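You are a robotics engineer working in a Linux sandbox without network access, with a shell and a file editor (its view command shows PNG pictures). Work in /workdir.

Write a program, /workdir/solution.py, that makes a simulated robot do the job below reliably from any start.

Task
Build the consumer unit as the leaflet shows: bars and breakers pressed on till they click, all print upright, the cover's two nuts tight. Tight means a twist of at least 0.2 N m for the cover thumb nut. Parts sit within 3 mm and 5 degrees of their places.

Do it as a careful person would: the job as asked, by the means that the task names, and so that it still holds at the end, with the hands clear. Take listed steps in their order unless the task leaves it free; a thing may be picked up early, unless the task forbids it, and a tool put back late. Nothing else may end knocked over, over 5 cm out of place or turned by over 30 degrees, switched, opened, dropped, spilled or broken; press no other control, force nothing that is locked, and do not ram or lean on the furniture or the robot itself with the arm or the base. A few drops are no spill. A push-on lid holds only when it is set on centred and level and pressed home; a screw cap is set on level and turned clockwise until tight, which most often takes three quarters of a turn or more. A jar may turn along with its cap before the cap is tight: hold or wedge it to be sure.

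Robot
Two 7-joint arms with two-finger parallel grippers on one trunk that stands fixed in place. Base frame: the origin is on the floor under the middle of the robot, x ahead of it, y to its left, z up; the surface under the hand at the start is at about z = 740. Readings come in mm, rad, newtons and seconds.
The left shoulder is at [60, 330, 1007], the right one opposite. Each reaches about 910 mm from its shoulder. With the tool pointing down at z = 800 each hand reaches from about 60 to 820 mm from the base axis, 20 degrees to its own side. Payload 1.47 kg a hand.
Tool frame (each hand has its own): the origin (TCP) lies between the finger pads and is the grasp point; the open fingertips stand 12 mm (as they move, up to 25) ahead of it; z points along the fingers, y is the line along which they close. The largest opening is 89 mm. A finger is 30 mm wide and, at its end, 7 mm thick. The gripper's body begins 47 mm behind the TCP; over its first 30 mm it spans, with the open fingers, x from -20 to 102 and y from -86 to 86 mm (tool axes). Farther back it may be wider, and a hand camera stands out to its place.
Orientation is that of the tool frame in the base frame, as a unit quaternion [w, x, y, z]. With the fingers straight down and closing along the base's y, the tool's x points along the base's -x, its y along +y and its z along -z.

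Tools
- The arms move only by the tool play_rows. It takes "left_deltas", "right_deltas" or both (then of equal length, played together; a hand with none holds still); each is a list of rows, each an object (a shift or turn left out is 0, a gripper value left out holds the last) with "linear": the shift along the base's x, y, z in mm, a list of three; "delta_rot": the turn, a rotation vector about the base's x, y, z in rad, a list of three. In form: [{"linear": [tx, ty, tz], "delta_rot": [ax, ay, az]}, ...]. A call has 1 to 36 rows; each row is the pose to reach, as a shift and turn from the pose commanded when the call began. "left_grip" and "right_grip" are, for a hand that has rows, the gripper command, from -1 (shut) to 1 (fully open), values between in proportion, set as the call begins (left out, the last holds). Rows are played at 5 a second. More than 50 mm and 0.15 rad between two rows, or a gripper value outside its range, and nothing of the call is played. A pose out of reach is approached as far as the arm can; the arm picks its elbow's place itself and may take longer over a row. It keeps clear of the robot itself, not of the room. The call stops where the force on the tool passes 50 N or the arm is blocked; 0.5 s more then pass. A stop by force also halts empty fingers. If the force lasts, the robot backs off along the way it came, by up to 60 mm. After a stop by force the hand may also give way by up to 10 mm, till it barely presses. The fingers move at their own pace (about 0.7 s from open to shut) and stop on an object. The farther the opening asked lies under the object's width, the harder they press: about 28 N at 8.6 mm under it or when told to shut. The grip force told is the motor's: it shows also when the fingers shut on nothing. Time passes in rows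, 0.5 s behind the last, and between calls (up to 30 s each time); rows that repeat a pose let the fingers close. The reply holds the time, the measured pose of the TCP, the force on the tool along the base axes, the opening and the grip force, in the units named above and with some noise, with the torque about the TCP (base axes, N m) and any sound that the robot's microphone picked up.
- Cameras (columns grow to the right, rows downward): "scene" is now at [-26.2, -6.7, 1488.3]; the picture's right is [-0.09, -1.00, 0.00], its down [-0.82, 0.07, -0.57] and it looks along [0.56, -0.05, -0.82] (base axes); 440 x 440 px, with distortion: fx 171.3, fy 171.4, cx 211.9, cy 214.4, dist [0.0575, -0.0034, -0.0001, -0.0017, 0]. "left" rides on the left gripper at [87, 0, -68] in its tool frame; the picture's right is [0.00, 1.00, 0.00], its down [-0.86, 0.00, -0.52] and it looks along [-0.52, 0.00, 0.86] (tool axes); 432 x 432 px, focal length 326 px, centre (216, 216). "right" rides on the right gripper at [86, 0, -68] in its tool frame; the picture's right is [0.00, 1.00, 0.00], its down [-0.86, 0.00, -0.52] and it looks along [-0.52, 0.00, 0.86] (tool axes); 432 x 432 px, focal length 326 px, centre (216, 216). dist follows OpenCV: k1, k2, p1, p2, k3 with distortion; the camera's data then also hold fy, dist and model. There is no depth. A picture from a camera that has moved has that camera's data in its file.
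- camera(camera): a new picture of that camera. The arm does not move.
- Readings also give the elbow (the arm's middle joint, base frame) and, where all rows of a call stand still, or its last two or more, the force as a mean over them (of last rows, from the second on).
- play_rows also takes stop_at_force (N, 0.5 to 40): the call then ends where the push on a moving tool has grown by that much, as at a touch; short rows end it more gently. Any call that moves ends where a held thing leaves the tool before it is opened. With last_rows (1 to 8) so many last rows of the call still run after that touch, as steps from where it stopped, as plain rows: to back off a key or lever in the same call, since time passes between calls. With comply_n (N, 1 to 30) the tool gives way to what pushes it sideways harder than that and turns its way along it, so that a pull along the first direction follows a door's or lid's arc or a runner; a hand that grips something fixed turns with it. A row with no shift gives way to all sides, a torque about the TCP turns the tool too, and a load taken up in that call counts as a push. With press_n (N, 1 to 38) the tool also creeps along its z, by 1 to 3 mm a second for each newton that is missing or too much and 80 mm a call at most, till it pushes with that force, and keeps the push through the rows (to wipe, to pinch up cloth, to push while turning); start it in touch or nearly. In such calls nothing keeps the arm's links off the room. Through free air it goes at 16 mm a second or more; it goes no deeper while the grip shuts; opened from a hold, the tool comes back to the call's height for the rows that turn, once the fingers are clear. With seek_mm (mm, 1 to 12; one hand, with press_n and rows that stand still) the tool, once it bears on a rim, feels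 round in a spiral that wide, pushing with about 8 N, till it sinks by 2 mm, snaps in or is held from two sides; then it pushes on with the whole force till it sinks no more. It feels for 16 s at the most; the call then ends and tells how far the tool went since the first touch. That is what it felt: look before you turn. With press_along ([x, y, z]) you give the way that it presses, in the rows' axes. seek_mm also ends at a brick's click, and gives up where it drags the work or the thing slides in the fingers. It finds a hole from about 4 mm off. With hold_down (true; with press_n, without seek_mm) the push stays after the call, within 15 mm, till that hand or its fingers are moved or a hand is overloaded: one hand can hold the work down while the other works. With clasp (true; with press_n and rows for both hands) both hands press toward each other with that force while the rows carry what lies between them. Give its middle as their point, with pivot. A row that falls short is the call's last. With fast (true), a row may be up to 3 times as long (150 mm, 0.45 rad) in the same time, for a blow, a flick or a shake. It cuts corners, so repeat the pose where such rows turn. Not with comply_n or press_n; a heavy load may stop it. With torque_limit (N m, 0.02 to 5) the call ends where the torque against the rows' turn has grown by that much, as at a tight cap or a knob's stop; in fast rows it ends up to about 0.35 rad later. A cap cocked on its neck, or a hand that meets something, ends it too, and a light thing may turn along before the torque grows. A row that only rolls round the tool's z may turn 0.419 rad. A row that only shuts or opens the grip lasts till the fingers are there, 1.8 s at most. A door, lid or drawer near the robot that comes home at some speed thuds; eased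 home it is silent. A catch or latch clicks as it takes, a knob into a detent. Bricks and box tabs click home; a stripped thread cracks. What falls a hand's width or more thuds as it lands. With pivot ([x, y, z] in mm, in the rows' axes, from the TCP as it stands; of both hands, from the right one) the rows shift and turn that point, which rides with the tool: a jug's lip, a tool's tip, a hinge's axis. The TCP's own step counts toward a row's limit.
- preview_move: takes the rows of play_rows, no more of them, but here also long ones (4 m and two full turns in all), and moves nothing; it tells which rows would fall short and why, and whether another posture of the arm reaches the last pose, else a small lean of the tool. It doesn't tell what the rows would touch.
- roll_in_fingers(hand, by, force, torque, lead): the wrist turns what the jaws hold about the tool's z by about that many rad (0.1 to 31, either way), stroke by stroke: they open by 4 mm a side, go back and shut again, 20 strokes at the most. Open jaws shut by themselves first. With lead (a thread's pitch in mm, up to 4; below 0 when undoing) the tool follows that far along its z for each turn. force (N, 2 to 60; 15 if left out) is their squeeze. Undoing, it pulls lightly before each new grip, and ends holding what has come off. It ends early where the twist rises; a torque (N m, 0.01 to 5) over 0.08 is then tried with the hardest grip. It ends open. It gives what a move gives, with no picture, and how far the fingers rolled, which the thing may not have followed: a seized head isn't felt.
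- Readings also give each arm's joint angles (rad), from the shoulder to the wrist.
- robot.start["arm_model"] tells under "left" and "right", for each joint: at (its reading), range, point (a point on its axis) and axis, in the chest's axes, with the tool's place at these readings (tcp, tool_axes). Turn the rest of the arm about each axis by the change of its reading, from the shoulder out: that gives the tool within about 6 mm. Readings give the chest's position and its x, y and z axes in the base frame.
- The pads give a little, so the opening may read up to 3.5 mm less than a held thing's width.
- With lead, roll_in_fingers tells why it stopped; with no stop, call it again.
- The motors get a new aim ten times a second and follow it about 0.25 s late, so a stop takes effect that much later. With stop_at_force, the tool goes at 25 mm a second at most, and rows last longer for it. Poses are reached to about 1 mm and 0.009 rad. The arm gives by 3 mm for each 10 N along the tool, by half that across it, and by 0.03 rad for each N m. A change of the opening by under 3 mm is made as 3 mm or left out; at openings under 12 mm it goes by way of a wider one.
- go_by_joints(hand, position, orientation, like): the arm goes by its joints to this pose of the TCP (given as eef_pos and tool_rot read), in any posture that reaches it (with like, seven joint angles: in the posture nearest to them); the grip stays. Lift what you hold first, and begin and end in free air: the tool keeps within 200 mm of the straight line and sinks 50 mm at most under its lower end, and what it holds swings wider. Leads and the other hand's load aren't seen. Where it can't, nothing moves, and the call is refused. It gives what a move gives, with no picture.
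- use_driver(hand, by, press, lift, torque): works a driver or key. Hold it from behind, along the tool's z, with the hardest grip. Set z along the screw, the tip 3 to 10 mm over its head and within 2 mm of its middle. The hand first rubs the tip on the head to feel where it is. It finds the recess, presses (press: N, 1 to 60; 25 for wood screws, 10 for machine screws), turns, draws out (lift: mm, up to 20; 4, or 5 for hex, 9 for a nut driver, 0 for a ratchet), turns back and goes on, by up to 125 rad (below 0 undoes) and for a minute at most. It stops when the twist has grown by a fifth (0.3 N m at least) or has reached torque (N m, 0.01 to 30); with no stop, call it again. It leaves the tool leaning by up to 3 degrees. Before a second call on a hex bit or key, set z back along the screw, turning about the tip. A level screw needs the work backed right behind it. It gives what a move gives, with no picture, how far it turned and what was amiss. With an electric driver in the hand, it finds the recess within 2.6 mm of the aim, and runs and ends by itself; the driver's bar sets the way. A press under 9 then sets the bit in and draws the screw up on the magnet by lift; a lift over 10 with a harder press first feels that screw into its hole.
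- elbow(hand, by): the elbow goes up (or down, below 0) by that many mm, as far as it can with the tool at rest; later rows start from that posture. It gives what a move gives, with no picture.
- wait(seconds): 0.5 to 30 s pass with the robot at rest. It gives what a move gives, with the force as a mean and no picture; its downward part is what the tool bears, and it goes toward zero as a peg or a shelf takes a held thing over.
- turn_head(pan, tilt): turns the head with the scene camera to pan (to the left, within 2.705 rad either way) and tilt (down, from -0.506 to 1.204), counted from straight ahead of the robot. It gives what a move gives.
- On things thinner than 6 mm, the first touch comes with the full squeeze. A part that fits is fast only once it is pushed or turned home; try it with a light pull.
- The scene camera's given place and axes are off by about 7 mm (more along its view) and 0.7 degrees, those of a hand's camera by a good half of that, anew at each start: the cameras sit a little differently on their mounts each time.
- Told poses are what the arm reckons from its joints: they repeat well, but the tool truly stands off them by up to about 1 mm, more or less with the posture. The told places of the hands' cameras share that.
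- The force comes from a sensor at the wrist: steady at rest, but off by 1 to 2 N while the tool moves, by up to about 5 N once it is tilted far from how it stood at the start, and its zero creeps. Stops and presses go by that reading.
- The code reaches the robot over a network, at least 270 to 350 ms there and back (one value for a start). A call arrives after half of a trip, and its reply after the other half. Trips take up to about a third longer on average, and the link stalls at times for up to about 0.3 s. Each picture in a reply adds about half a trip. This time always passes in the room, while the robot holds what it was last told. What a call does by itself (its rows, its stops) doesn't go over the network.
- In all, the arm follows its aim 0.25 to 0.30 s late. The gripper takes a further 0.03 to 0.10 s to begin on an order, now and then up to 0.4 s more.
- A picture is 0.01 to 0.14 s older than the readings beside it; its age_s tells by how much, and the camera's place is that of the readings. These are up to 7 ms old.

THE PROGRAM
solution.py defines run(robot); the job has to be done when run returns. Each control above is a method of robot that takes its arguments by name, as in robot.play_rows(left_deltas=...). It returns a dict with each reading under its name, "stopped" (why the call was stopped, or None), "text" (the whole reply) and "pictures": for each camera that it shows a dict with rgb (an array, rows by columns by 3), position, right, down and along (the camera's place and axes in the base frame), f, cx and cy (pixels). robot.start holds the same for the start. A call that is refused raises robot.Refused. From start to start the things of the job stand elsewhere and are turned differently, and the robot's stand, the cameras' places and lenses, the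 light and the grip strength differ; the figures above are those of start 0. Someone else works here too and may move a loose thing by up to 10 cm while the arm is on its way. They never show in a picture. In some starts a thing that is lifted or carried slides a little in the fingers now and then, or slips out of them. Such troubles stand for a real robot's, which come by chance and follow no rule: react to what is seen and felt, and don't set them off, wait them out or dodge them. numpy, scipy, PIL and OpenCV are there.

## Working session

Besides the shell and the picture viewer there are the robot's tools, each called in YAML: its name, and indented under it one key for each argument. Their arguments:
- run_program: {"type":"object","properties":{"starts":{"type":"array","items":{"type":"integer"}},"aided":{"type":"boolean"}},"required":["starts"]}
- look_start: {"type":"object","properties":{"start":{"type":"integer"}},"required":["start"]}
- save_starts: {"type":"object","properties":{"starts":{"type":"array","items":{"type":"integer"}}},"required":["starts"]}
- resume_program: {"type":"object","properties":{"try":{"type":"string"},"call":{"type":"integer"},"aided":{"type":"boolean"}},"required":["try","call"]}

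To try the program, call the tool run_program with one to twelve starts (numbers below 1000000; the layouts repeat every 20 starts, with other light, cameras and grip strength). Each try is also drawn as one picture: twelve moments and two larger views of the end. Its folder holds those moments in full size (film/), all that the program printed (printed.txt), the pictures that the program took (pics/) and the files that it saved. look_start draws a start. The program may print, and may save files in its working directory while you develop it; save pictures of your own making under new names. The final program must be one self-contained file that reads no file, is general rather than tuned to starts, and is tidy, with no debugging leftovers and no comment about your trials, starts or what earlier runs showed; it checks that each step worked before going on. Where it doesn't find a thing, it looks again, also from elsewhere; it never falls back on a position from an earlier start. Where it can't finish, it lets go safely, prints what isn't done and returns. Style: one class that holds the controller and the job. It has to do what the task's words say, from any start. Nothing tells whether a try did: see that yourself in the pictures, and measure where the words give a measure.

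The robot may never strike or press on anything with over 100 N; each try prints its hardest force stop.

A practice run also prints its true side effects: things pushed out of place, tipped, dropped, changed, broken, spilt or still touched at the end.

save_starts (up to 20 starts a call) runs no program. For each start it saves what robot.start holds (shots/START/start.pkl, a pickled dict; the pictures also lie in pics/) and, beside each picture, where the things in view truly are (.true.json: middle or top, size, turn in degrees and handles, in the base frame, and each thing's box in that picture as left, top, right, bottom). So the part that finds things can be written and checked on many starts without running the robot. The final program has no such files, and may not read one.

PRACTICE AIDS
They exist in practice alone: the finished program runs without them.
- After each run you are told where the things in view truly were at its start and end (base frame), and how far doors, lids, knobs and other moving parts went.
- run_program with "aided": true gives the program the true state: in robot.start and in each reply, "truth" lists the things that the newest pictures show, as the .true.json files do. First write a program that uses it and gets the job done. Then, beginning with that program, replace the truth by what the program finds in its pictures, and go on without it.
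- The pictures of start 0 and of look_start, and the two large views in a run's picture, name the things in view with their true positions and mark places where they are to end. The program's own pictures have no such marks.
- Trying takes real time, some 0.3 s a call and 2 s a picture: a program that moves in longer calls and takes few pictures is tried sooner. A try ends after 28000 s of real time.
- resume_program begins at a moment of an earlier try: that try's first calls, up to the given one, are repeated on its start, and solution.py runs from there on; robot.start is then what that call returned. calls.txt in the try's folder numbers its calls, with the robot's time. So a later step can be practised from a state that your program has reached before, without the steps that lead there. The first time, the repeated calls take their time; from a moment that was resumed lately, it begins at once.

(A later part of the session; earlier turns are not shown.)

```bash
cd /workdir && cat src/p4*
```

```text
    # ------------------------------------------------------------ seeing

    def shoot(self, hand):
        """A picture with the tool's pose and the parts of the robot that may block the view."""
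        self.command("wait", seconds=0.5)
        picture = self.robot.camera(camera=hand)["pictures"][hand]
        rgb, f, other = np.asarray(picture["rgb"], np.uint8), picture["f"], OTHER[hand]
        blockers = [self.tool(hand) @ gripper_boxes(self.width(hand))[:8],
                    self.tool(other) @ gripper_boxes(self.width(other)), self.forward(other, self.joints(other))[1]]
        return SimpleNamespace(
            hand=hand, rgb=rgb.astype("f4"), tool=self.tool(hand), blockers=np.concatenate(blockers),
            lens=np.array([[f, 0, picture["cx"] - 0.5], [0, f, picture["cy"] - 0.5], [0, 0, 1]]),
            level=max(np.percentile(rgb.max(-1), 90), 1.0))

    def camera(self, shot):
        return shot.tool @ self.mount[shot.hand]

    def project(self, shot, points):
        """The pixels of points, and their depths."""
        camera = self.camera(shot)
        rays = (points - camera[:3, 3]) @ camera[:3, :3] @ shot.lens.T
        return rays[..., :2] / np.maximum(rays[..., 2:], 1), rays[..., 2]

    def in_sight(self, shot, points, solids):
        """Which points lie in the picture with neither the solids nor the robot before them."""
        pixels, depth = self.project(shot, points)
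        seen = (depth > 20) & (pixels > 4).all(1) & (pixels < shot.rgb.shape[0] - 5).all(1)
        eye = self.camera(shot)[:3, 3]
        seen[seen] = ~hidden(points[seen], eye, solids)
        seen[seen] = ~hidden(points[seen], eye, shot.blockers, skin=-1.8)
        return seen

    @staticmethod
    def sample(shot, pixels):
        pixels = np.asarray(pixels, np.float32)
        flat = pixels.reshape(len(pixels), -1, 2)
        colours = cv2.remap(shot.rgb, flat, None, cv2.INTER_LINEAR, borderMode=cv2.BORDER_REPLICATE)
        return colours.reshape(pixels.shape[:-1] + (3,))

    def balanced(self, shot, colours):
        """Colours without the camera's cast, on a scale where the picture's bright parts are 1."""
        return colours * (self.gains[shot.hand] / shot.level).astype("f4")

    def likeness(self, colours, material):
        """How well balanced colours match a material, from 0 to 1; brass may also glint."""
        low, high = np.float32(COLOURS[material]).T
        hsv = cv2.cvtColor(colours.reshape(1, -1, 3), cv2.COLOR_RGB2HSV)[0]
        off = hsv - (low + high) / 2
        off[:, 0] = ((off[:, 0] + 180) % 360 - 180) * (hsv[:, 1] > 0.14)
        off = np.maximum(abs(off) - (high - low) / 2, 0) / np.float32((0.3 * (high - low)[0], 0.07, 0.07))
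        match = np.exp(-0.5 * dot(off, off)).reshape(colours.shape[:-1])
        return np.maximum(match, self.likeness(colours, "glint")) if material == "brass" else match

    def find_edges(self, shot, points, ways, reach):
        """For points on model edges, the picture's nearest strong edge within a reach in pixels.

        Gives the edges' normals in the picture, the offsets along them and the contrasts.
        """
        pixels = self.project(shot, points)[0]
        along = unit(self.project(shot, points + 0.1 * ways)[0] - pixels)
        normals = along[:, ::-1] * (1, -1)
        steps = np.arange(-reach - 1, reach + 1.01, 0.5)
        across = pixels[:, None] + normals[:, None] * steps[:, None]
        profile = sum(self.sample(shot, across + k * along[:, None]) for k in (-1.2, 0, 1.2)) / 3
        slope = length(profile[:, 2:] - profile[:, :-2])
        before, at, after = slope[:, :-2], slope[:, 1:-1], slope[:, 2:]
        steps = steps[2:-2]
        merit = np.sqrt(at) * (at >= before) * (at >= after) * np.exp(-0.5 * (steps / reach) ** 2)
        best = np.arange(len(points)), merit.argmax(1)
        bend = np.minimum(before[best] - 2 * at[best] + after[best], -1e-6)
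        offsets = steps[best[1]] + 0.25 * np.clip((before[best] - after[best]) / bend, -1, 1)
        contrast = (merit[best] > 0) * at[best] / (profile.mean((1, 2)) + 0.25 * shot.level)
        return normals, offsets, contrast

    def edge_equations(self, shot, points, ways, reach):
        """Robustly weighted edge offsets, and their change per mm that each point moves."""
        normals, offsets, contrast = self.find_edges(shot, points, ways, reach)
        pixels = self.project(shot, points)[0]
        rates = np.stack([dot(self.project(shot, points + 0.01 * axis)[0] - pixels, normals) / 0.01
                          for axis in (X, Y, Z)], 1)
        weights = np.clip((contrast - 0.03) / 0.09, 0, 1)
        return rates, offsets, weights

    @staticmethod
    def solve(rows, offsets, weights, reach, prior, drift):
        """One robust least-squares step, drawn back by the prior against the drift so far."""
        step = np.zeros(rows.shape[1])
        for scale in (reach, reach / 2.5, reach / 5):
            trust = weights / (1 + ((offsets - rows @ step) / scale) ** 2) ** 2
            normal = (rows.T * trust) @ rows + np.diag(prior)
            step = np.linalg.solve(normal, (rows.T * trust) @ offsets - prior * drift)
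        return step

    @staticmethod
    def motion_rows(rates, points, axes, pivot):
        """The offsets' change with a shift along, and a turn about, axes through a pivot."""
        return np.hstack([rates @ axes, np.cross(points - pivot, rates) @ axes])

    @staticmethod
    def nudged(pose, step, axes, pivot):
        angle = axes @ step[3:]
        return shift(axes @ step[:3]) @ spin(unit(angle), length(angle), pivot) @ pose

    def fit(self, shape, pose, shots, others, slack=ON_TABLE, axes=np.eye(3), reaches=(5, 3, 2)):
        """Moves a shape till its edges lie on those in the pictures.

        `slack` tells how far it may be off along and about the axes; `others` may hide it.
        """
        drift, seen = np.zeros(6), None
        for reach in reaches:
            points, ways = place(pose, shape.edges), rotate(pose[:3, :3], shape.edge_ways)
            if seen is None or reach == reaches[-1]:
                solids = np.concatenate([pose @ shape.boxes, others])
                seen = [self.in_sight(shot, points, solids) for shot in shots]
            found = [(points[s],) + self.edge_equations(shot, points[s], ways[s], reach)
                     for shot, s in zip(shots, seen) if s.any()]
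            if not found:
                break
            points, rates, offsets, weights = map(np.concatenate, zip(*found))
            pivot = place(pose, shape.centre)
            step = self.solve(self.motion_rows(rates, points, axes, pivot), offsets, weights,
                              reach, np.asarray(slack) ** -2.0, drift)
            pose, drift = self.nudged(pose, step, axes, pivot), drift + step
        return pose

    def judge(self, shape, pose, shots, others, paints):
        """How well the pictures bear out a shape at a pose.

        Gives the share of it in view, the share of its edges found and, for each paint,
        how well its colours match.
        """
        solids = np.concatenate([pose @ shape.boxes, others])
        points, ways = place(pose, shape.edges), rotate(pose[:3, :3], shape.edge_ways)
        faces, normals = place(pose, shape.faces), rotate(pose[:3, :3], shape.normals)
        hits, colours, materials, share = [], [], [], 0.0
        for shot in shots:
            eye = self.camera(shot)[:3, 3]
            seen = self.in_sight(shot, points, solids)
            if seen.sum() < 8:
                continue
            share = max(share, seen.sum() / (~hidden(points, eye, pose @ shape.boxes)).sum())
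            _, offsets, contrast = self.find_edges(shot, points[seen], ways[seen], 2)
            hits.append(np.clip((contrast - 0.03) / 0.05, 0, 1) * np.exp(-0.5 * (offsets / 0.9) ** 2))
            seen = dot(unit(eye - faces), normals) > 0.35
            seen[seen] = self.in_sight(shot, faces[seen], solids)
            if seen.any():
                colours.append(self.balanced(shot, self.sample(shot, self.project(shot, faces[seen])[0])))
                materials.append(shape.materials[seen])
        if not colours:
            return 0.0, 0.0, dict.fromkeys(paints, 0.0)
        colours, materials = np.concatenate(colours), np.concatenate(materials)
        match = {}
        for paint in paints:
            fits = [self.likeness(colours[materials == m], paint if m == "paint" else m).mean()
                    for m in np.unique(materials)]
            match[paint] = np.exp(np.log(np.maximum(fits, 0.01)).mean())
            if paint and "paint" not in materials:
                match[paint] *= 0.5
        return share, np.concatenate(hits).mean(), match

    def overhead(self, shots, weights, area, height, cell):
        """The pictures laid onto a level plane: their colours, and their edges by doubled angle."""
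        plane = np.array([[cell, 0, area[0, 0]], [0, cell, area[0, 1]], [0, 0, height], [0, 0, 1]])
        size = tuple(int(n) + 1 for n in (area[1] - area[0]) / cell)
        colours, edges = np.zeros(size[::-1] + (3,), "f4"), np.zeros(size[::-1] + (2,), "f4")
        total = np.full(size[::-1] + (1,), 1e-6, "f4")
        for shot, weight in zip(shots, weights):
            camera = self.camera(shot)
            warp = dict(M=shot.lens @ inverse(camera)[:3] @ plane, dsize=size,
                        flags=cv2.INTER_LINEAR | cv2.WARP_INVERSE_MAP)
            blur = 0.35 * cell * shot.lens[0, 0] / abs(camera[2, 3] - height)
            view = cv2.warpPerspective(self.balanced(shot, cv2.GaussianBlur(shot.rgb, None, blur)), **warp)
            weight = cv2.erode(cv2.warpPerspective(weight, **warp), None)[..., None]
            logs = cv2.log(view + 0.2)
            gx, gy = cv2.Sobel(logs, -1, 1, 0, scale=1 / 8), cv2.Sobel(logs, -1, 0, 1, scale=1 / 8)
            add = np.ones((1, 3), "f4")
            xx, xy, yy = (cv2.transform(product, add) for product in (gx * gx, gx * gy, gy * gy))
            edges += weight * np.dstack([xx - yy, 2 * xy]) / (xx + yy + 0.006)[..., None]
            colours += weight * view
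            total += weight
        return colours / total, cv2.GaussianBlur(edges / total, None, 0.7)

    def view_weights(self, shot, solids):
        """Favours the pixels that look straight down, and leaves out the fingers and some solids."""
        camera, size = self.camera(shot), shot.rgb.shape[0]
        columns, rows = np.meshgrid(*[np.linspace(0, size - 1, 24)] * 2)
        rays = unit(np.dstack([columns, rows, np.ones_like(rows)]) @ inverse(shot.lens).T @ camera[:3, :3].T)
        weights = cv2.resize(np.clip(-rays[..., 2], 0, 1).astype("f4") ** 8, (size, size))
        corners = np.array(list(itertools.product((-1, 1), repeat=3)))
        for solid in np.concatenate([shot.blockers[:8], solids]):
            pixels, depths = self.project(shot, place(solid, corners))
            if depths.min() > 5:
                cv2.fillConvexPoly(weights, cv2.convexHull(pixels.astype(np.int32)), 0)
        return weights

    def lying(self, shape, rest, position=(0, 0), yaw=0.0, ground=0.0):
        """The pose of a shape that rests on the table with its centre over a position."""
        pose = frame(turn(Z, yaw) @ rest)
        pose[:2, 3] = position - place(pose, shape.centre)[:2]
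        pose[2, 3] = self.table + ground - lowest(pose @ shape.boxes)
        return pose

    def template(self, shape, rest):
        """The edges and the faces that a resting shape shows from above, about its centre."""
        def some(mask, count):
            own = np.flatnonzero(mask)
            return own[np.linspace(0, len(own) - 1, min(len(own), count)).astype(int)]

        pose = self.lying(shape, rest)
        solids, sky = pose @ shape.boxes, np.array([0, 0, 1e5])
        points, ways = place(pose, shape.edges), rotate(rest, shape.edge_ways)
        level = (abs(ways[:, 2]) < 0.7) & (points[:, 2] < self.table + 100)
        if shape.box_edges:
            level &= ~hidden(points + 0.1 * Z, sky, solids, skin=-0.01)
        level = some(level, min(90, int(20 + 0.7 * shape.radius)))
        faces = place(pose, shape.faces)
        top = (rotate(rest, shape.normals)[:, 2] > 0.3) & (faces[:, 2] < self.table + 100)
        top &= ~hidden(faces, sky, solids)
        spots = [[(faces[i], m) for i in some(top & (shape.materials == m), 14)]
                 for m in np.unique(shape.materials[top])]
        return points[level], np.arctan2(ways[level, 1], ways[level, 0]), sum(spots, [])

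    def propose(self, shape, rest, paints, views, area, count, grounds=(0,)):
        """The likeliest poses of a resting shape with their scores, by sliding its template over overhead views."""
        cell = 3.0 if shape.radius < 100 else 6.0
        points, angles, spots = self.template(shape, rest)
        reach = int(max([length(points[:, :2]).max()] + [length(p[:2]) for p, _ in spots]) / cell) + 2

        @functools.cache
        def response(level, key):
            colours, edges = views(self.table + level, cell)
            if isinstance(key, str):
                match = np.max([self.likeness(colours, m) for m in (paints if key == "paint" else [key])], 0)
            else:
                match = -edges @ np.float32([np.cos(key * np.pi / 6), np.sin(key * np.pi / 6)])
            return np.pad((100 * match).astype(np.int16), reach)

        def mean(places, keys, yaw):
            cells = np.round((places @ turn(Z, yaw).T - self.table * Z) / (cell, cell, 6)).astype(int).tolist()
            totals = np.zeros((len(grounds),) + views(self.table, cell)[1].shape[:2], np.int16)
            for (total, ground), ((i, j, k), key) in itertools.product(zip(totals, grounds), zip(cells, keys)):
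                total += response(6 * k + ground, key)[j + reach:, i + reach:][:total.shape[0], :total.shape[1]]
            return np.maximum(totals, 0) * np.float32(0.01 / max(len(keys), 1))

        best, best_yaw = -1, 0
        low, high = shape.yaws if rest[2, 2] == 1 else (-np.pi, np.pi)
        for yaw in np.arange(low, high + 1e-6, np.pi / (reach + 8)):
            bins = (np.round((angles + yaw) * 12 / np.pi).astype(int) % 12).tolist()
            score = mean(points, bins, yaw) * mean(np.reshape([p for p, _ in spots], (-1, 3)), [m for _, m in spots], yaw)
            best_yaw = np.where(score > best, np.float32(yaw), best_yaw)
            best = np.maximum(best, score)
        found = []
        for ground, scores, yaws in zip(grounds, best, best_yaw):
            rows, columns = np.nonzero((scores == cv2.dilate(scores, np.ones((9, 9), np.uint8))) & (scores > 0.04))
            order = np.argsort(-scores[rows, columns])[:count]
            found += [(scores[j, i], self.lying(shape, rest, area[0] + cell * np.array([i, j]), yaws[j, i], ground))
                      for j, i in zip(rows[order], columns[order])]
        return found
```

```bash
cd /workdir && cat src/p5*
```

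```text
    # ------------------------------------------------------------ finding things

    @staticmethod
    def view(eye, target, heading):
        """The tool pose at which the camera looks at a target with the picture's top toward a heading."""
        along = unit(target - eye)
        right = unit(np.cross(along, heading))
        return frame(np.stack(np.broadcast_arrays(right, np.cross(along, right), along), -1), eye) @ inverse(CAMERA)

    def survey(self):
        """Pictures of the whole table from above, each time from other viewpoints."""
        shots, (dx, dy, lean) = [], next(self.surveys)
        for hand, inner, outer in (("left", 100, 400), ("right", -200, -500)):
            if hand not in self.held:
                self.open_to(hand, FULL_OPENING)
            for x, y in ((400, inner), (700, inner), (700, outer), (400, outer)):
                eye = np.array([x + dx, y + dy, self.table + 420])
                with contextlib.suppress(RuntimeError, self.robot.Refused):
                    self.go_to(hand, self.view(eye, eye + (lean, 0, -1), X))
                    shots.append(self.shoot(hand))
        return shots

    def look_at(self, hand, target, distance, count, leans=(0.25, 0.55)):
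        """Pictures of a place from viewpoints that differ as much as the arm allows."""
        compass = turn(Z, np.arange(8) * np.pi / 4)
        eyes = target + distance * (compass[:, None] @ turn(Y, leans) @ Z).reshape(-1, 1, 3)
        tools = self.view(eyes, target, compass @ X).reshape(-1, 4, 4)
        cost, postures = self.reach(hand, tools)
        cost[clearance(tools[:, None] @ self.hand_boxes(hand), self.obstacles(), 30) < 25] = np.inf
        shots = []
        while len(shots) < count and np.isfinite(cost).any():
            best = (cost + 0.05 * ((postures - self.joints(hand)) ** 2).sum(1)).argmin()
            with contextlib.suppress(RuntimeError, self.robot.Refused):
                self.travel(hand, postures[best], tools[best])
                shots.append(self.shoot(hand))
                cost += 2 * (tools[:, :3, :3] * tools[best, :3, :3]).sum((1, 2)) + 8 * tools[:, :3, 2] @ tools[best, :3, 2]
            cost[best] = np.inf
        return shots

    def calibrate(self, shots):
        """Finds where the cameras sit, and the table's height, from views of the base and the open fingers."""
        def equations(shot, points, ways, reach, of_base):
            camera = self.camera(shot)
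            rates, offsets, weights = self.edge_equations(shot, points, ways, reach)
            rows = np.zeros((len(rates), 3, 6))
            rows[:, 0] = of_base * self.motion_rows(rates, points, np.eye(3), pose[:3, 3])
            rows[:, 1 + HANDS.index(shot.hand)] = -self.motion_rows(rates, points, camera[:3, :3], camera[:3, 3])
            return rows.reshape(-1, 18), offsets, weights * (1 if of_base else 20)

        shape, drift, blends = self.shapes["base"], np.zeros(18), []
        for hand in HANDS:
            own = [shot for shot in shots if shot.hand == hand]
            blends.append(SimpleNamespace(hand=hand, tool=np.eye(4), lens=own[0].lens, level=1.0,
                                          rgb=sum(shot.rgb / np.float32(shot.level) for shot in own) / len(own)))
        prior = np.array((30, 30, 1, 1e-5, 1e-5, 0.5) + 2 * (3, 3, 5, 0.01, 0.01, 0.01)) ** -2.0
        for turn_number, reach in enumerate((10, 10, 8, 6, 4, 9, 5, 3, 2, 2)):
            pose, solids = self.poses["base"], self.solids()
            points, ways = place(pose, shape.edges), rotate(pose[:3, :3], shape.edge_ways)
            found = [equations(shot, points[seen], ways[seen], reach, True)
                     for shot in shots if (seen := self.in_sight(shot, points, solids)).any()]
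            if turn_number >= 5:
                found += [equations(blend, *finger_outline(self.width(blend.hand)), reach, False) for blend in blends]
            step = self.solve(*map(np.concatenate, zip(*found)), reach, prior, drift)
            drift += step
            self.poses["base"] = self.nudged(pose, step[:6], np.eye(3), pose[:3, 3])
            for hand, own in zip(HANDS, step[6:].reshape(2, 6)):
                self.mount[hand] = self.mount[hand] @ self.nudged(np.eye(4), own, np.eye(3), np.zeros(3))
        self.table = self.poses["base"][2, 3]

    def balance(self, shots):
        """Takes each camera's colour cast from the whitest things that it shows."""
        for hand in {shot.hand for shot in shots}:
            colours = np.concatenate([shot.rgb[::4, ::4].reshape(-1, 3) for shot in shots if shot.hand == hand]) + 1
            colours = colours[(colours.max(1) < 250) & (colours.min(1) > 80)]
            pale = colours[colours[:, 2] / colours[:, 0] > np.percentile(colours[:, 2] / colours[:, 0], 85)]
            self.gains[hand] = np.median(pale.mean(1, keepdims=True) / pale, 0)

    def sighting(self, names, pose, shots, slack, reaches):
        """A guessed pose after fitting, with a score for each of some things of one shape."""
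        shape, others = self.shape(names[0]), self.solids()
        pose = self.fit(shape, pose, shots, others, slack, reaches=reaches)
        share, edges, match = self.judge(shape, pose, shots, others, {KINDS[name].paint for name in names})
        scores = {name: min(1, 2 * share) * edges * match[KINDS[name].paint] for name in names}
        return SimpleNamespace(pose=pose, boxes=pose @ shape.boxes, scores=scores)

    def sightings(self, names, shots, views, area):
        """The poses in which things of one shape seem to rest on the table."""
        shape, paints = self.shape(names[0]), {KINDS[name].paint for name in names}
        guesses = [pose for rest in shape.rests
                   for _, pose in self.propose(shape, rest, paints, views, area, 5 + len(names))]
        if shape.box_edges and shape.twins == 1:
            guesses += [pose @ spin(Z, np.pi) for pose in guesses if pose[2, 2] > 0.9]
        reaches = (8, 5, 3, 2) if shape.radius > 100 else (4, 3, 2)
        return [self.sighting(names, pose, shots, ON_TABLE, reaches) for pose in guesses]

    def note(self, name, pose):
        self.poses[name] = pose
        self.lost.pop(name, None)
        if self.on_table(name):
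            self.spots.append(place(pose, self.shape(name).centre)[:2])

    def detect(self, names, shots, area, least=FAIR_FIT):
        """Finds things that rest on the table, the large ones first, and notes their poses.

        A weak sighting of a small part only tells where to look for it more closely.
        """
        area = np.array(area, float)
        for keys in (["base"], ["leaflet"], ["cover"], ["busbar", "terminal", "double", "single", "nut"]):
            weights, found = [self.view_weights(shot, self.solids()) for shot in shots], []
            views = functools.cache(functools.partial(self.overhead, shots, weights, area))
            for key in keys:
                wanted = [name for name in names if KINDS[name].shape == key]
                if wanted:
                    found += self.sightings(wanted, shots, views, area)
            taken, distinct = self.solids(), []
            for seen in sorted(found, key=lambda seen: -max(seen.scores.values())):
                ruled_out = any(length(seen.pose[:2, 3] - point[:2]) < 20 for point in self.ruled_out)
                if (max(seen.scores.values()) > (GOOD_FIT if ruled_out else min(least, POOR_FIT))
                        and clearance(seen.boxes, taken) > -2.5):
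                    taken = np.concatenate([taken, seen.boxes])
                    distinct.append(seen)
            scores = np.array([[seen.scores.get(name, 0) for seen in distinct] for name in names])
            for i, j in zip(*linear_sum_assignment(scores, maximize=True)):
                small = self.shape(names[i]).radius < 100
                if scores[i, j] > (GOOD_FIT if small else least):
                    self.note(names[i], distinct[j].pose)
                elif scores[i, j] > POOR_FIT and small and self.lost[names[i]] is None:
                    self.lost[names[i]] = distinct[j].pose[:3, 3]

    def detect_tumbled(self, name, shots, area):
        """Finds a part that has come to rest anyhow, also on or in other things."""
        shape, area, ground = self.shape(name), np.array(area, float), box(0, 1500, -1200, 1200, 0, self.table)
        weights, solids = [self.view_weights(shot, NO_BOXES) for shot in shots], np.vstack([self.solids(), [ground]])
        views = functools.cache(functools.partial(self.overhead, shots, weights, area))
        guesses = [guess for rest in ANYHOW if shape.radius < 100 or rest[2, 2] > 0.85
                   for guess in self.propose(shape, rest, [KINDS[name].paint], views, area, 3, (0, 12, 24, 42, 60))]
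        guesses = [pose for _, pose in sorted(guesses, key=lambda guess: -guess[0])
                   if -8 < clearance(pose @ shape.boxes, solids) < 8]
        found = [self.sighting([name], pose, shots, TUMBLED, (8,) + CLOSING_IN) for pose in guesses[:80]]
        found = [seen for seen in found if -3.5 < clearance(seen.boxes, solids) < 4]
        best = max(found, key=lambda seen: seen.scores[name], default=None)
        if best and best.scores[name] > 0.4:
            self.note(name, best.pose)

    def explore(self):
        """Finds the base and the leaflet, calibrates the cameras on the base and finds the parts."""
        self.poses, self.table, self.mount = {}, TABLE, dict.fromkeys(HANDS, CAMERA)
        shots = self.survey()
        self.balance(shots)
        self.detect(["base", "leaflet"], shots, WORKSPACE, ROUGH_FIT)
        if "base" not in self.poses:
            raise RuntimeError("the base is not found")
        close = [shot for hand in HANDS[::-1] for shot in self.look_at(hand, place(self.poses["base"], 20 * Z), 270, 4)]
        self.calibrate(shots + close)
        for hand in HANDS:
            views = [shot for shot in close if shot.hand == hand]
            if self.judge(self.shapes["base"], self.poses["base"], views, NO_BOXES, [])[1] < GOOD_FIT and views:
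                raise RuntimeError("the views of the base do not agree")
        self.calibrated = True
        self.poses.pop("leaflet", None)
        self.lost = {name: None for name in KINDS if name != "base"}
        self.detect(list(self.lost), shots, WORKSPACE)

    def free_hand(self, target):
        """Opens the empty hand that is better placed to look at a point."""
        hand = min((hand for hand in HANDS if hand not in self.held),
                   key=lambda hand: abs(length(self.arms[hand].points[0] - target) - 450))
        self.open_to(hand, FULL_OPENING)
        return hand

    def look_for(self, name, point):
        """Looks for a thing round about a point: in its place, on the table, or lying anyhow."""
        target = np.array([point[0], point[1], self.table])
        shots = self.look_at(self.free_hand(target), target, 340, 3, leans=(0.1, 0.35))
        if not shots:
            return
        if name == self.next_part() and "base" in self.poses:
            seats = [seat for seat in self.seats(name)[:2] if self.stands(name, seat, shots)]
            if seats:
                self.placed[name] = seats[0]
                del self.lost[name]
        self.review(shots, list(self.poses))
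        for other in list(self.lost):
            if self.lost[other] is not None and length(self.lost[other][:2] - target[:2]) < 150 or other == name:
                self.detect([other], shots, (target[:2] - 250, target[:2] + 250), GOOD_FIT)
        if name in self.lost and name in PARTS and "base" in self.poses:
            self.detect_tumbled(name, shots, (target[:2] - 190, target[:2] + 190))

    def follow_leads(self):
        """Looks closely wherever a lost thing was, or seems to be."""
        for _ in range(8):
            name, point = next((lead for lead in self.lost.items() if lead[1] is not None), (None, None))
            if name:
                self.look_for(name, point)
            if name in self.lost:
                self.lost[name] = None
                self.ruled_out.append(point)

    def search(self):
        """Looks for the lost things where they were, then all over the table, then in and on the base and the cover."""
        name = self.next_part()
        self.follow_leads()
        for _ in range(2):
            if self.lost:
                shots = self.survey()
                self.review(shots, list(self.poses))
                self.detect(list(self.lost), shots, WORKSPACE)
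                self.follow_leads()
        for holder in ("base", "cover"):
            if name in self.lost and holder in self.poses:
                self.look_for(name, self.poses[holder][:3, 3])
        if name in self.lost:
            self.detect_tumbled(name, shots, WORKSPACE)
        missing, self.lost = [other for other in ("base", name) if other in self.lost], {}
        if missing:
            raise RuntimeError(f"the {missing[0]} is not found")

    def others(self, name):
        """The boxes of all things but one, at rest or in a hand."""
        return np.concatenate([self.solids(name)] + [self.tool(hand) @ held.pose @ self.shape(held.name).boxes
                                                     for hand, held in self.held.items() if held.name != name])

    def measure(self, name, guesses, shots, slack):
        """Fits a thing to pictures from several guesses.

        Gives the best pose, its score and the share of the thing that is in view.
        """
        shape, paint, others, fits = self.shape(name), KINDS[name].paint, self.others(name), []
        for guess in guesses:
            pose = self.fit(shape, guess, shots, others, slack, reaches=CLOSING_IN)
            share, edges, match = self.judge(shape, pose, shots, others, [paint])
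            fits.append((pose, edges * (1 if name == "base" else np.sqrt(match[paint])), share))
        return max(fits, key=lambda fit: fit[1])

    def faces_away(self, name, pose, shots):
        """Whether pictures show a module's toggle and label the other way round than at a pose."""
        if name not in MODULES:
            return False
        shape, solids, votes = self.shape(name), self.others(name), []
        painted = shape.materials == "paint"
        paints = np.array([b for material, b in shape.parts if material == "paint"])
        for shot, (sign, own) in itertools.product(shots, ((1, pose), (-1, pose @ HALF_TURN))):
            eye, points = self.camera(shot)[:3, 3], place(own, shape.faces[painted])
            sight = unit(points - eye)
            telling = ((dot(sight, rotate(own[:3, :3], shape.normals[painted])) < -0.25)
                       & ~hidden(points + 20 * sight, eye, own @ HALF_TURN @ paints, skin=-0.8)
                       & self.in_sight(shot, points, np.concatenate([own @ shape.boxes, solids])))
            if telling.any():
                colours = self.balanced(shot, self.sample(shot, self.project(shot, points[telling])[0]))
                votes += list(sign * (2 * self.likeness(colours, KINDS[name].paint) - 1))
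        return sum(votes) < -0.25 * (len(votes) + 8)

    def on_table(self, name):
        pose, shape = self.poses[name], self.shape(name)
        level = any(pose[2, :3] @ rest[2] > 0.9999 for rest in shape.rests)
        return level and lowest(pose @ shape.boxes) < self.table + 1.5

    def slack(self, name):
        return NEAR_TABLE if self.on_table(name) else IN_SEAT

    def review(self, shots, names, wanted=None):
        """Refits the things that pictures show well, and a wanted one anyway; what is gone counts as lost."""
        for name in names:
            old, shape = self.poses[name], self.shape(name)
            guess = shift((self.table - lowest(old @ shape.boxes)) * Z) @ old if self.on_table(name) else old
            pose, score, share = self.measure(name, [guess], shots, self.slack(name))
            if name in NUTS and self.on_table(name):
                pose[:3, :3] = old[:3, :3]   # it is round, so its turn means nothing
            if name != wanted and (name == "leaflet" or share < (0.6 if shape.radius < 100 else 0.3)):
                continue
            if score < (GOOD_FIT if name == wanted and name in PARTS and self.on_table(name) else FAIR_FIT):
                self.lost[name] = self.poses.pop(name)[:3, 3]
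            elif share > 0.3 or apart(pose, old)[0] > 3:
                self.poses[name] = pose @ HALF_TURN if self.faces_away(name, pose, shots) else pose

    def recheck(self, shot, wanted):
        """Refits a thing and its neighbours to a close picture, and raises if one of them is gone."""
        centre = self.poses[wanted][:3, 3]
        self.review([shot], [name for name, pose in self.poses.items()
                             if length(pose[:3, 3] - centre) < self.shape(name).radius + 90], wanted)
        if self.lost:
            raise RuntimeError(f"the {next(iter(self.lost))} is no longer where it was")

    def stands(self, name, seat, shots, fast=False):
        """Whether pictures show a part upright in its place, and all the way down if it is to be fast there."""
        seat, centre = self.poses["base"] @ seat, self.shape(name).centre
        guesses = [seat @ shift(rise * Z) @ spin(Y, tilt) for rise, tilt in ((0, 0), (3, 0), (6, 0), (5, -0.3))]
        pose, score, _ = self.measure(name, guesses, shots, IN_SEAT)
        off = place(pose, centre) - place(seat, centre)
        height, tilt = (2.2, 0.08) if fast else (11, 0.16) if name in BARS + MODULES else (5, 0.2)
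        return (score > GOOD_FIT and length(off[:2]) < 4.5 and off[2] < height and pose[2, 2] > np.cos(tilt)
                and not self.faces_away(name, pose, shots))

    def look_over(self):
        """Checks where the things on the table are, and that the modules are still fast."""
        self.review(self.survey(), list(self.poses))
        modules = [name for name in self.done if name in MODULES]
        if "base" in self.poses and modules and "cover" not in self.done:
            shots = self.look_at(self.free_hand(self.poses["base"][:3, 3]), place(self.poses["base"], 40 * Z), 230, 3)
            self.review(shots, ["base"])
            for name in modules * bool(shots and "base" in self.poses):
                self.count_as_done(name, False)
                if self.stands(name, self.seats(name)[0], shots, fast=True):
                    self.count_as_done(name)
                else:
                    self.clicked.discard(name)
                    self.lost[name] = place(self.poses["base"], KINDS[name].seat)
        self.unsure = False

    def traced(self, shape, pose, shot):
        """A shape with only the edges that a picture shows well, moved to just where it shows them."""
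        points, ways = place(pose, shape.edges), rotate(pose[:3, :3], shape.edge_ways)
        rates, offsets, weights = self.edge_equations(shot, points, ways, 2)
        keep = (weights > 0.6) & self.in_sight(shot, points, pose @ shape.boxes)
        if keep.sum() < 12:
            return shape
        points = points + rates * (offsets / np.maximum(dot(rates, rates), 1e-6))[:, None]
        points += 1.5 * unit(self.camera(shot)[:3, 3] - points)
        return SimpleNamespace(**{**vars(shape), "edges": place(inverse(pose), points[keep]),
                                  "edge_ways": shape.edge_ways[keep]})

    def slid_poses(self, hand):
        """Poses that the part in a hand may have slid to, turning between the pads."""
        held = self.held[hand]
        contact = place(held.pose, held.grasp.contacts[0])
        return np.array([self.tool(hand) @ shift((x, 0, z)) @ spin(Y, angle, contact) @ held.pose
                         for angle in (0, 0.12, -0.12, 0.25, -0.25) for x in (0, 4, -4, 8, -8) for z in (0, 4, -4, 8)])

    def track(self, hand):
        """Looks whether the part has slid in the fingers, and notes how it lies now; gives the picture."""
        shot = self.shoot(hand)
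        held = self.held[hand]
        steady, others = shot.tool @ held.pose, self.others(held.name)

        def merit(pose):
            moved = length(place(pose, held.shape.edges) - place(steady, held.shape.edges)).max()
            return self.judge(held.shape, pose, [shot], others, [])[1] - min(0.06 * np.sqrt(moved), 0.2)

        best = steady
        if merit(steady) < 0.85:
            best = max([steady] + [self.fit(held.shape, guess, [shot], others, IN_HAND, shot.tool[:3, :3], CLOSING_IN)
                                   for guess in self.slid_poses(hand)], key=merit)
        if merit(best) < FAIR_FIT or not self.grips(hand, held.grasp):
            held.doubts += 1
            raise RuntimeError("it cannot be made out in the fingers")
        held.pose = inverse(shot.tool) @ best
        self.check_facing(held, best, shot)
        return shot

    def check_facing(self, held, pose, shot):
        """Raises if a held module proves to be the other way round, and notes that it is."""
        if self.faces_away(held.name, pose, [shot]):
            held.pose = held.pose @ HALF_TURN
            held.grasp.tools, held.grasp.contacts = HALF_TURN @ held.grasp.tools, held.grasp.contacts * (-1, -1, 1)
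            held.shape = SimpleNamespace(**{**vars(held.shape), "edges": held.shape.edges * (-1, -1, 1),
                                            "edge_ways": held.shape.edge_ways * (-1, -1, 1)})
            raise RuntimeError("it is the other way round")
```

```bash
cd /workdir && cat src/p6*
```

```text
    # ------------------------------------------------------------ choosing grasps

    def grasps(self, name):
        shape = self.shape(name)
        shape.grasps = shape.grasps or make_grasps(shape)
        return shape.grasps

    def held_grasp(self, hand):
        """The grasp in which a hand really has its part."""
        held = self.held[hand]
        return SimpleNamespace(**{**vars(held.grasp), "tools": inverse(held.pose)[None]})

    def seats(self, name):
        """The poses, in the base's frame, in which a part fits its place."""
        twins = self.shape(name).twins
        return frame(turn(Z, np.arange(twins) * 2 * np.pi / twins), KINDS[name].seat)

    @staticmethod
    def over_seat(name, tools):
        return shift(max(CARRY_HEIGHT - KINDS[name].seat[2], 45) * Z) @ tools

    @staticmethod
    def stood_off(tools):
        return tools @ shift(-STAND_OFF * Z)

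    @staticmethod
    def finger_room(tools, widths, gap, obstacles, cap=5.0):
        """How far the gripper stays from obstacles, both gripping and opened by a gap a side."""
        room = np.zeros(len(tools))
        for width in np.unique(widths):
            boxes = np.concatenate([gripper_boxes(width)[:2], gripper_boxes(min(width + 2 * gap, FULL_OPENING))])
            room[widths == width] = clearance(tools[widths == width, None] @ boxes, obstacles, cap)
        return room

    def hold_costs(self, name, grasps, pose, seating=False):
        """What speaks against each grasp on a thing at a pose: a leaning tool and want of room."""
        tools = pose @ grasps.tools
        lean = 1 + tools[:, 2, 2]
        cost = np.where(lean < 0.55, grasps.costs + (14 if seating else 3) * lean, np.inf)
        if seating:
            off_centre = dot(grasps.contacts, np.cross(grasps.tools[:, :3, 1], Z))
            cost += (off_centre / 8) ** 2
        usable = np.isfinite(cost)
        room = self.finger_room(tools[usable], grasps.widths[usable], 2.5, self.obstacles(name))
        needed = 0.8 if len(tools) > 1 else -0.5
        cost[usable] += np.where(room > needed, ((5 - room) / 4) ** 2, np.inf)
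        return cost

    def with_reach(self, hand, grasps, pose, cost, hover):
        """Keeps the best grasp of each group and adds what it costs a hand to get there."""
        order = np.argsort(cost)[:np.isfinite(cost).sum()]
        leaders = order[np.unique(grasps.groups[order], return_index=True)[1]]
        tools, total = pose @ grasps.tools[leaders], np.full(len(cost), np.inf)
        total[leaders] = cost[leaders] + self.reach(hand, tools, hover(tools))[0]
        return total

    def seat_costs(self, hand, name, grasps, before=0.0):
        """For each of a part's seats and each grasp, what it costs a hand to put the part there."""
        costs = []
        for seat in self.poses["base"] @ self.seats(name):
            cost = before + self.hold_costs(name, grasps, seat, seating=True)
            costs.append(self.with_reach(hand, grasps, seat, cost, functools.partial(self.over_seat, name)))
        return np.array(costs)

    def plan_meeting(self, name, grips):
        """The cost of, and a pose for, a thing in the air that both hands hold at given tool poses."""
        left, right = (place(grips[hand], -200 * Z) for hand in HANDS)
        middle = (grips["left"][:3, 3] + grips["right"][:3, 3]) / 2
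        across = unit(left - right)
        ahead = unit(np.cross(across, left + right - 2 * middle) + 1e-6)
        own = frame(squared(np.stack([ahead, across, np.cross(ahead, across)], 1)), middle)
        attitudes = [turn(Z, yaw) @ turn(X, roll) @ turn(Y, pitch)
                     for yaw, roll, pitch in itertools.product((-0.5, 0, 0.5), (-0.35, 0, 0.35), (0, -0.5))]
        spots = np.array(list(itertools.product((380, 480), (-100, 30, 160), [self.table + 170])))
        poses = (frame(np.array(attitudes)[:, None], spots) @ inverse(own)).reshape(-1, 4, 4)
        beside_base = abs(place(inverse(self.poses["base"]), place(poses, middle))[:, :2]) - (118, 100)
        cost = 0.02 * np.clip(70 - beside_base.max(1), 0, 100)
        obstacles, arms = self.obstacles(name), {}
        for hand in HANDS:
            tools = poses @ grips[hand]
            cost[clearance(tools[:, None] @ gripper_boxes(FULL_OPENING), obstacles, 25) < 25] = np.inf
            extra, postures = self.reach(hand, tools, self.stood_off(tools))
            cost, arms[hand] = cost + 0.5 * extra, self.forward(hand, postures)[1]
        for best in np.argsort(cost)[:10]:
            if np.isfinite(cost[best]) and clearance(arms["left"][best], arms["right"][best]) > 15:
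                return cost[best], poses[best]
        return np.inf, None

    def plan_hand_over(self, giver, name, grasps, costs):
        """The best way to pass a part on for seating: cost, the giver's grasp, the taker's, the part's pose."""
        taker, finals, pairs = OTHER[giver], self.grasps(name), []
        firsts = np.argsort(costs)[:min(np.isfinite(costs).sum(), 60)]
        seating = self.seat_costs(taker, name, finals).min(0) if len(firsts) else np.zeros(0)
        for final in np.argsort(seating)[:min(np.isfinite(seating).sum(), 10)]:
            boxes = gripper_boxes(min(finals.widths[final] + 12, FULL_OPENING))
            boxes = np.concatenate([finals.tools[final] @ shift(-back * Z) @ boxes for back in (0, 35)])
            room = np.minimum(*(self.finger_room(grasps.tools[firsts] @ shift(-back * Z), grasps.widths[firsts],
                                                 5, boxes, 15) for back in (0, 35)))
            total = costs[firsts] + seating[final] + np.where(room > 3, ((15 - room) / 10) ** 2, np.inf)
            pairs += [(total[k], firsts[k], final) for k in np.argsort(total)[:2] if np.isfinite(total[k])]
        best = np.inf, None, None, None
        for cost, first, final in sorted(pairs)[:8]:
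            if cost + HAND_OVER_COST + 0.3 < best[0]:
                extra, pose = self.plan_meeting(name, {giver: grasps.tools[first], taker: finals.tools[final]})
                if cost + HAND_OVER_COST + extra < best[0]:
                    best = cost + HAND_OVER_COST + extra, first, subset(finals, final), pose
        return best

    def plan_pick(self, name):
        """The hand and the grasp with which to pick a part up, or None if there is none.

        It goes to its place in that grasp, or after a hand-over, or else to a handier spot.
        """
        grasps, pose, plans = self.grasps(name), self.poses[name], []
        picking = self.hold_costs(name, grasps, pose)
        for missed in self.missed:
            picking += 3 * (length((grasps.tools - missed)[:, :3] @ (0, 0, 40, 1)) < 15)
        for hand in HANDS:
            alone = self.with_reach(hand, grasps, pose, picking, self.stood_off)
            if np.isfinite(alone.min()):
                plans.append((alone.min() + 50, hand, alone.argmin()))
                for cost in self.seat_costs(hand, name, grasps, picking):
                    cost = self.with_reach(hand, grasps, pose, cost, self.stood_off)
                    plans.append((cost.min(), hand, cost.argmin()))
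                if name in BARS + MODULES and min(plans)[0] > alone.min() + HAND_OVER_COST + 1:
                    cost, first = self.plan_hand_over(hand, name, grasps, alone)[:2]
                    plans.append((cost, hand, first or 0))
        if not plans:
            return None
        _, hand, index = min(plans)
        return hand, subset(grasps, index)

    def plan_drag(self, name):
        """A hand, its pose with the shut fingers on top of a part, and a way to draw the part to more room."""
        pose, shape, obstacles = self.poses[name], self.shape(name), self.obstacles(name)
        centre, fingers = place(pose, shape.centre), gripper_boxes(0)
        tools = frame(turn(Z, np.arange(12) * np.pi / 6) @ turn(X, np.pi), centre + np.arange(120.0)[:, None, None] * Z)
        touching = (clearance(tools[..., None, :, :] @ fingers, pose @ shape.boxes) < 0).sum(0)
        tools, plans = tools[np.minimum(touching, 119), np.arange(12)], []
        reach = {hand: self.reach(hand, tools, self.stood_off(tools))[0] for hand in HANDS}
        for way in np.concatenate([span * turn(Z, np.arange(8) * np.pi / 4) @ X for span in (15, 35)]):
            room = np.min([clearance(shift(share * way) @ tools[:, None] @ fingers, obstacles) for share in (0, 0.5, 1)], 0)
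            blocked = -clearance(shift(way + 3 * Z) @ pose @ shape.boxes, obstacles, 0)
            cost = (min(self.hold_costs(name, self.grasps(name), shift(way) @ pose).min(), 8) + blocked
                    + max(330 - centre[0] - way[0], 0) / 20 + self.random.random())
            for hand in HANDS:
                total = np.where(room > 1, cost + reach[hand] + 3 / np.maximum(room, 1), np.inf)
                plans.append((total.min(), hand, tools[total.argmin()], way))
        cost, *plan = min(plans, key=lambda plan: plan[0])
        if not np.isfinite(cost):
            raise RuntimeError("no hand can get at it")
        return plan

    def plan_put_down(self, hand):
        """A pose on bare table for what a hand holds, as handy for both hands as can be."""
        held, spots = self.held[hand], np.array(self.spots)
        shape, grasp = self.shape(held.name), self.held_grasp(hand)
        spots = np.unique(np.round((spots[:, None] + spots).reshape(-1, 2) / 60), axis=0) * 30
        rests = np.array([self.lying(shape, rest, yaw=yaw) for rest in shape.rests for yaw in np.arange(8) * np.pi / 4])
        fingers = (rests @ grasp.tools)[:, None] @ gripper_boxes(min(grasp.widths[0] + 8, FULL_OPENING))
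        drops = np.maximum(self.table - lowest(fingers), 0)
        usable = ((rests @ grasp.tools)[:, 2, 2] < -0.45) & (drops < 20)
        rests, drops = (shift(drops[:, None] * Z) @ rests)[usable], np.tile(drops[usable], len(spots))
        poses = (shift(np.pad(spots, ((0, 0), (0, 1))))[:, None] @ rests).reshape(-1, 4, 4)
        tools, centres = poses @ grasp.tools, place(poses, shape.centre)
        room = clearance(poses[:, None] @ shape.boxes, self.solids(), 40)
        farthest = np.max([length(centres - self.arms[h].points[0]) for h in HANDS], 0)
        cost = np.where(room > 8, (40 - room) / 10 + abs(farthest - 620) / 50 + 3 * (poses[:, 2, 2] < 0.5)
                        + drops / 2 + 3 * tools[:, 2, 2] + np.maximum(380 - centres[:, 0], 0) / 30, np.inf)
        best = np.argsort(cost)[:min(np.isfinite(cost).sum(), 400)]
        best = best[self.finger_room(tools[best], grasp.widths.repeat(len(best)), 4, self.obstacles()) > -0.5]
        cost = cost[best] + self.reach(hand, tools[best], shift(CARRY_HEIGHT * Z) @ tools[best])[0]
        if not np.isfinite(cost).any():
            raise RuntimeError("there is no place to put it down")
        return poses[best[cost.argmin()]]
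```

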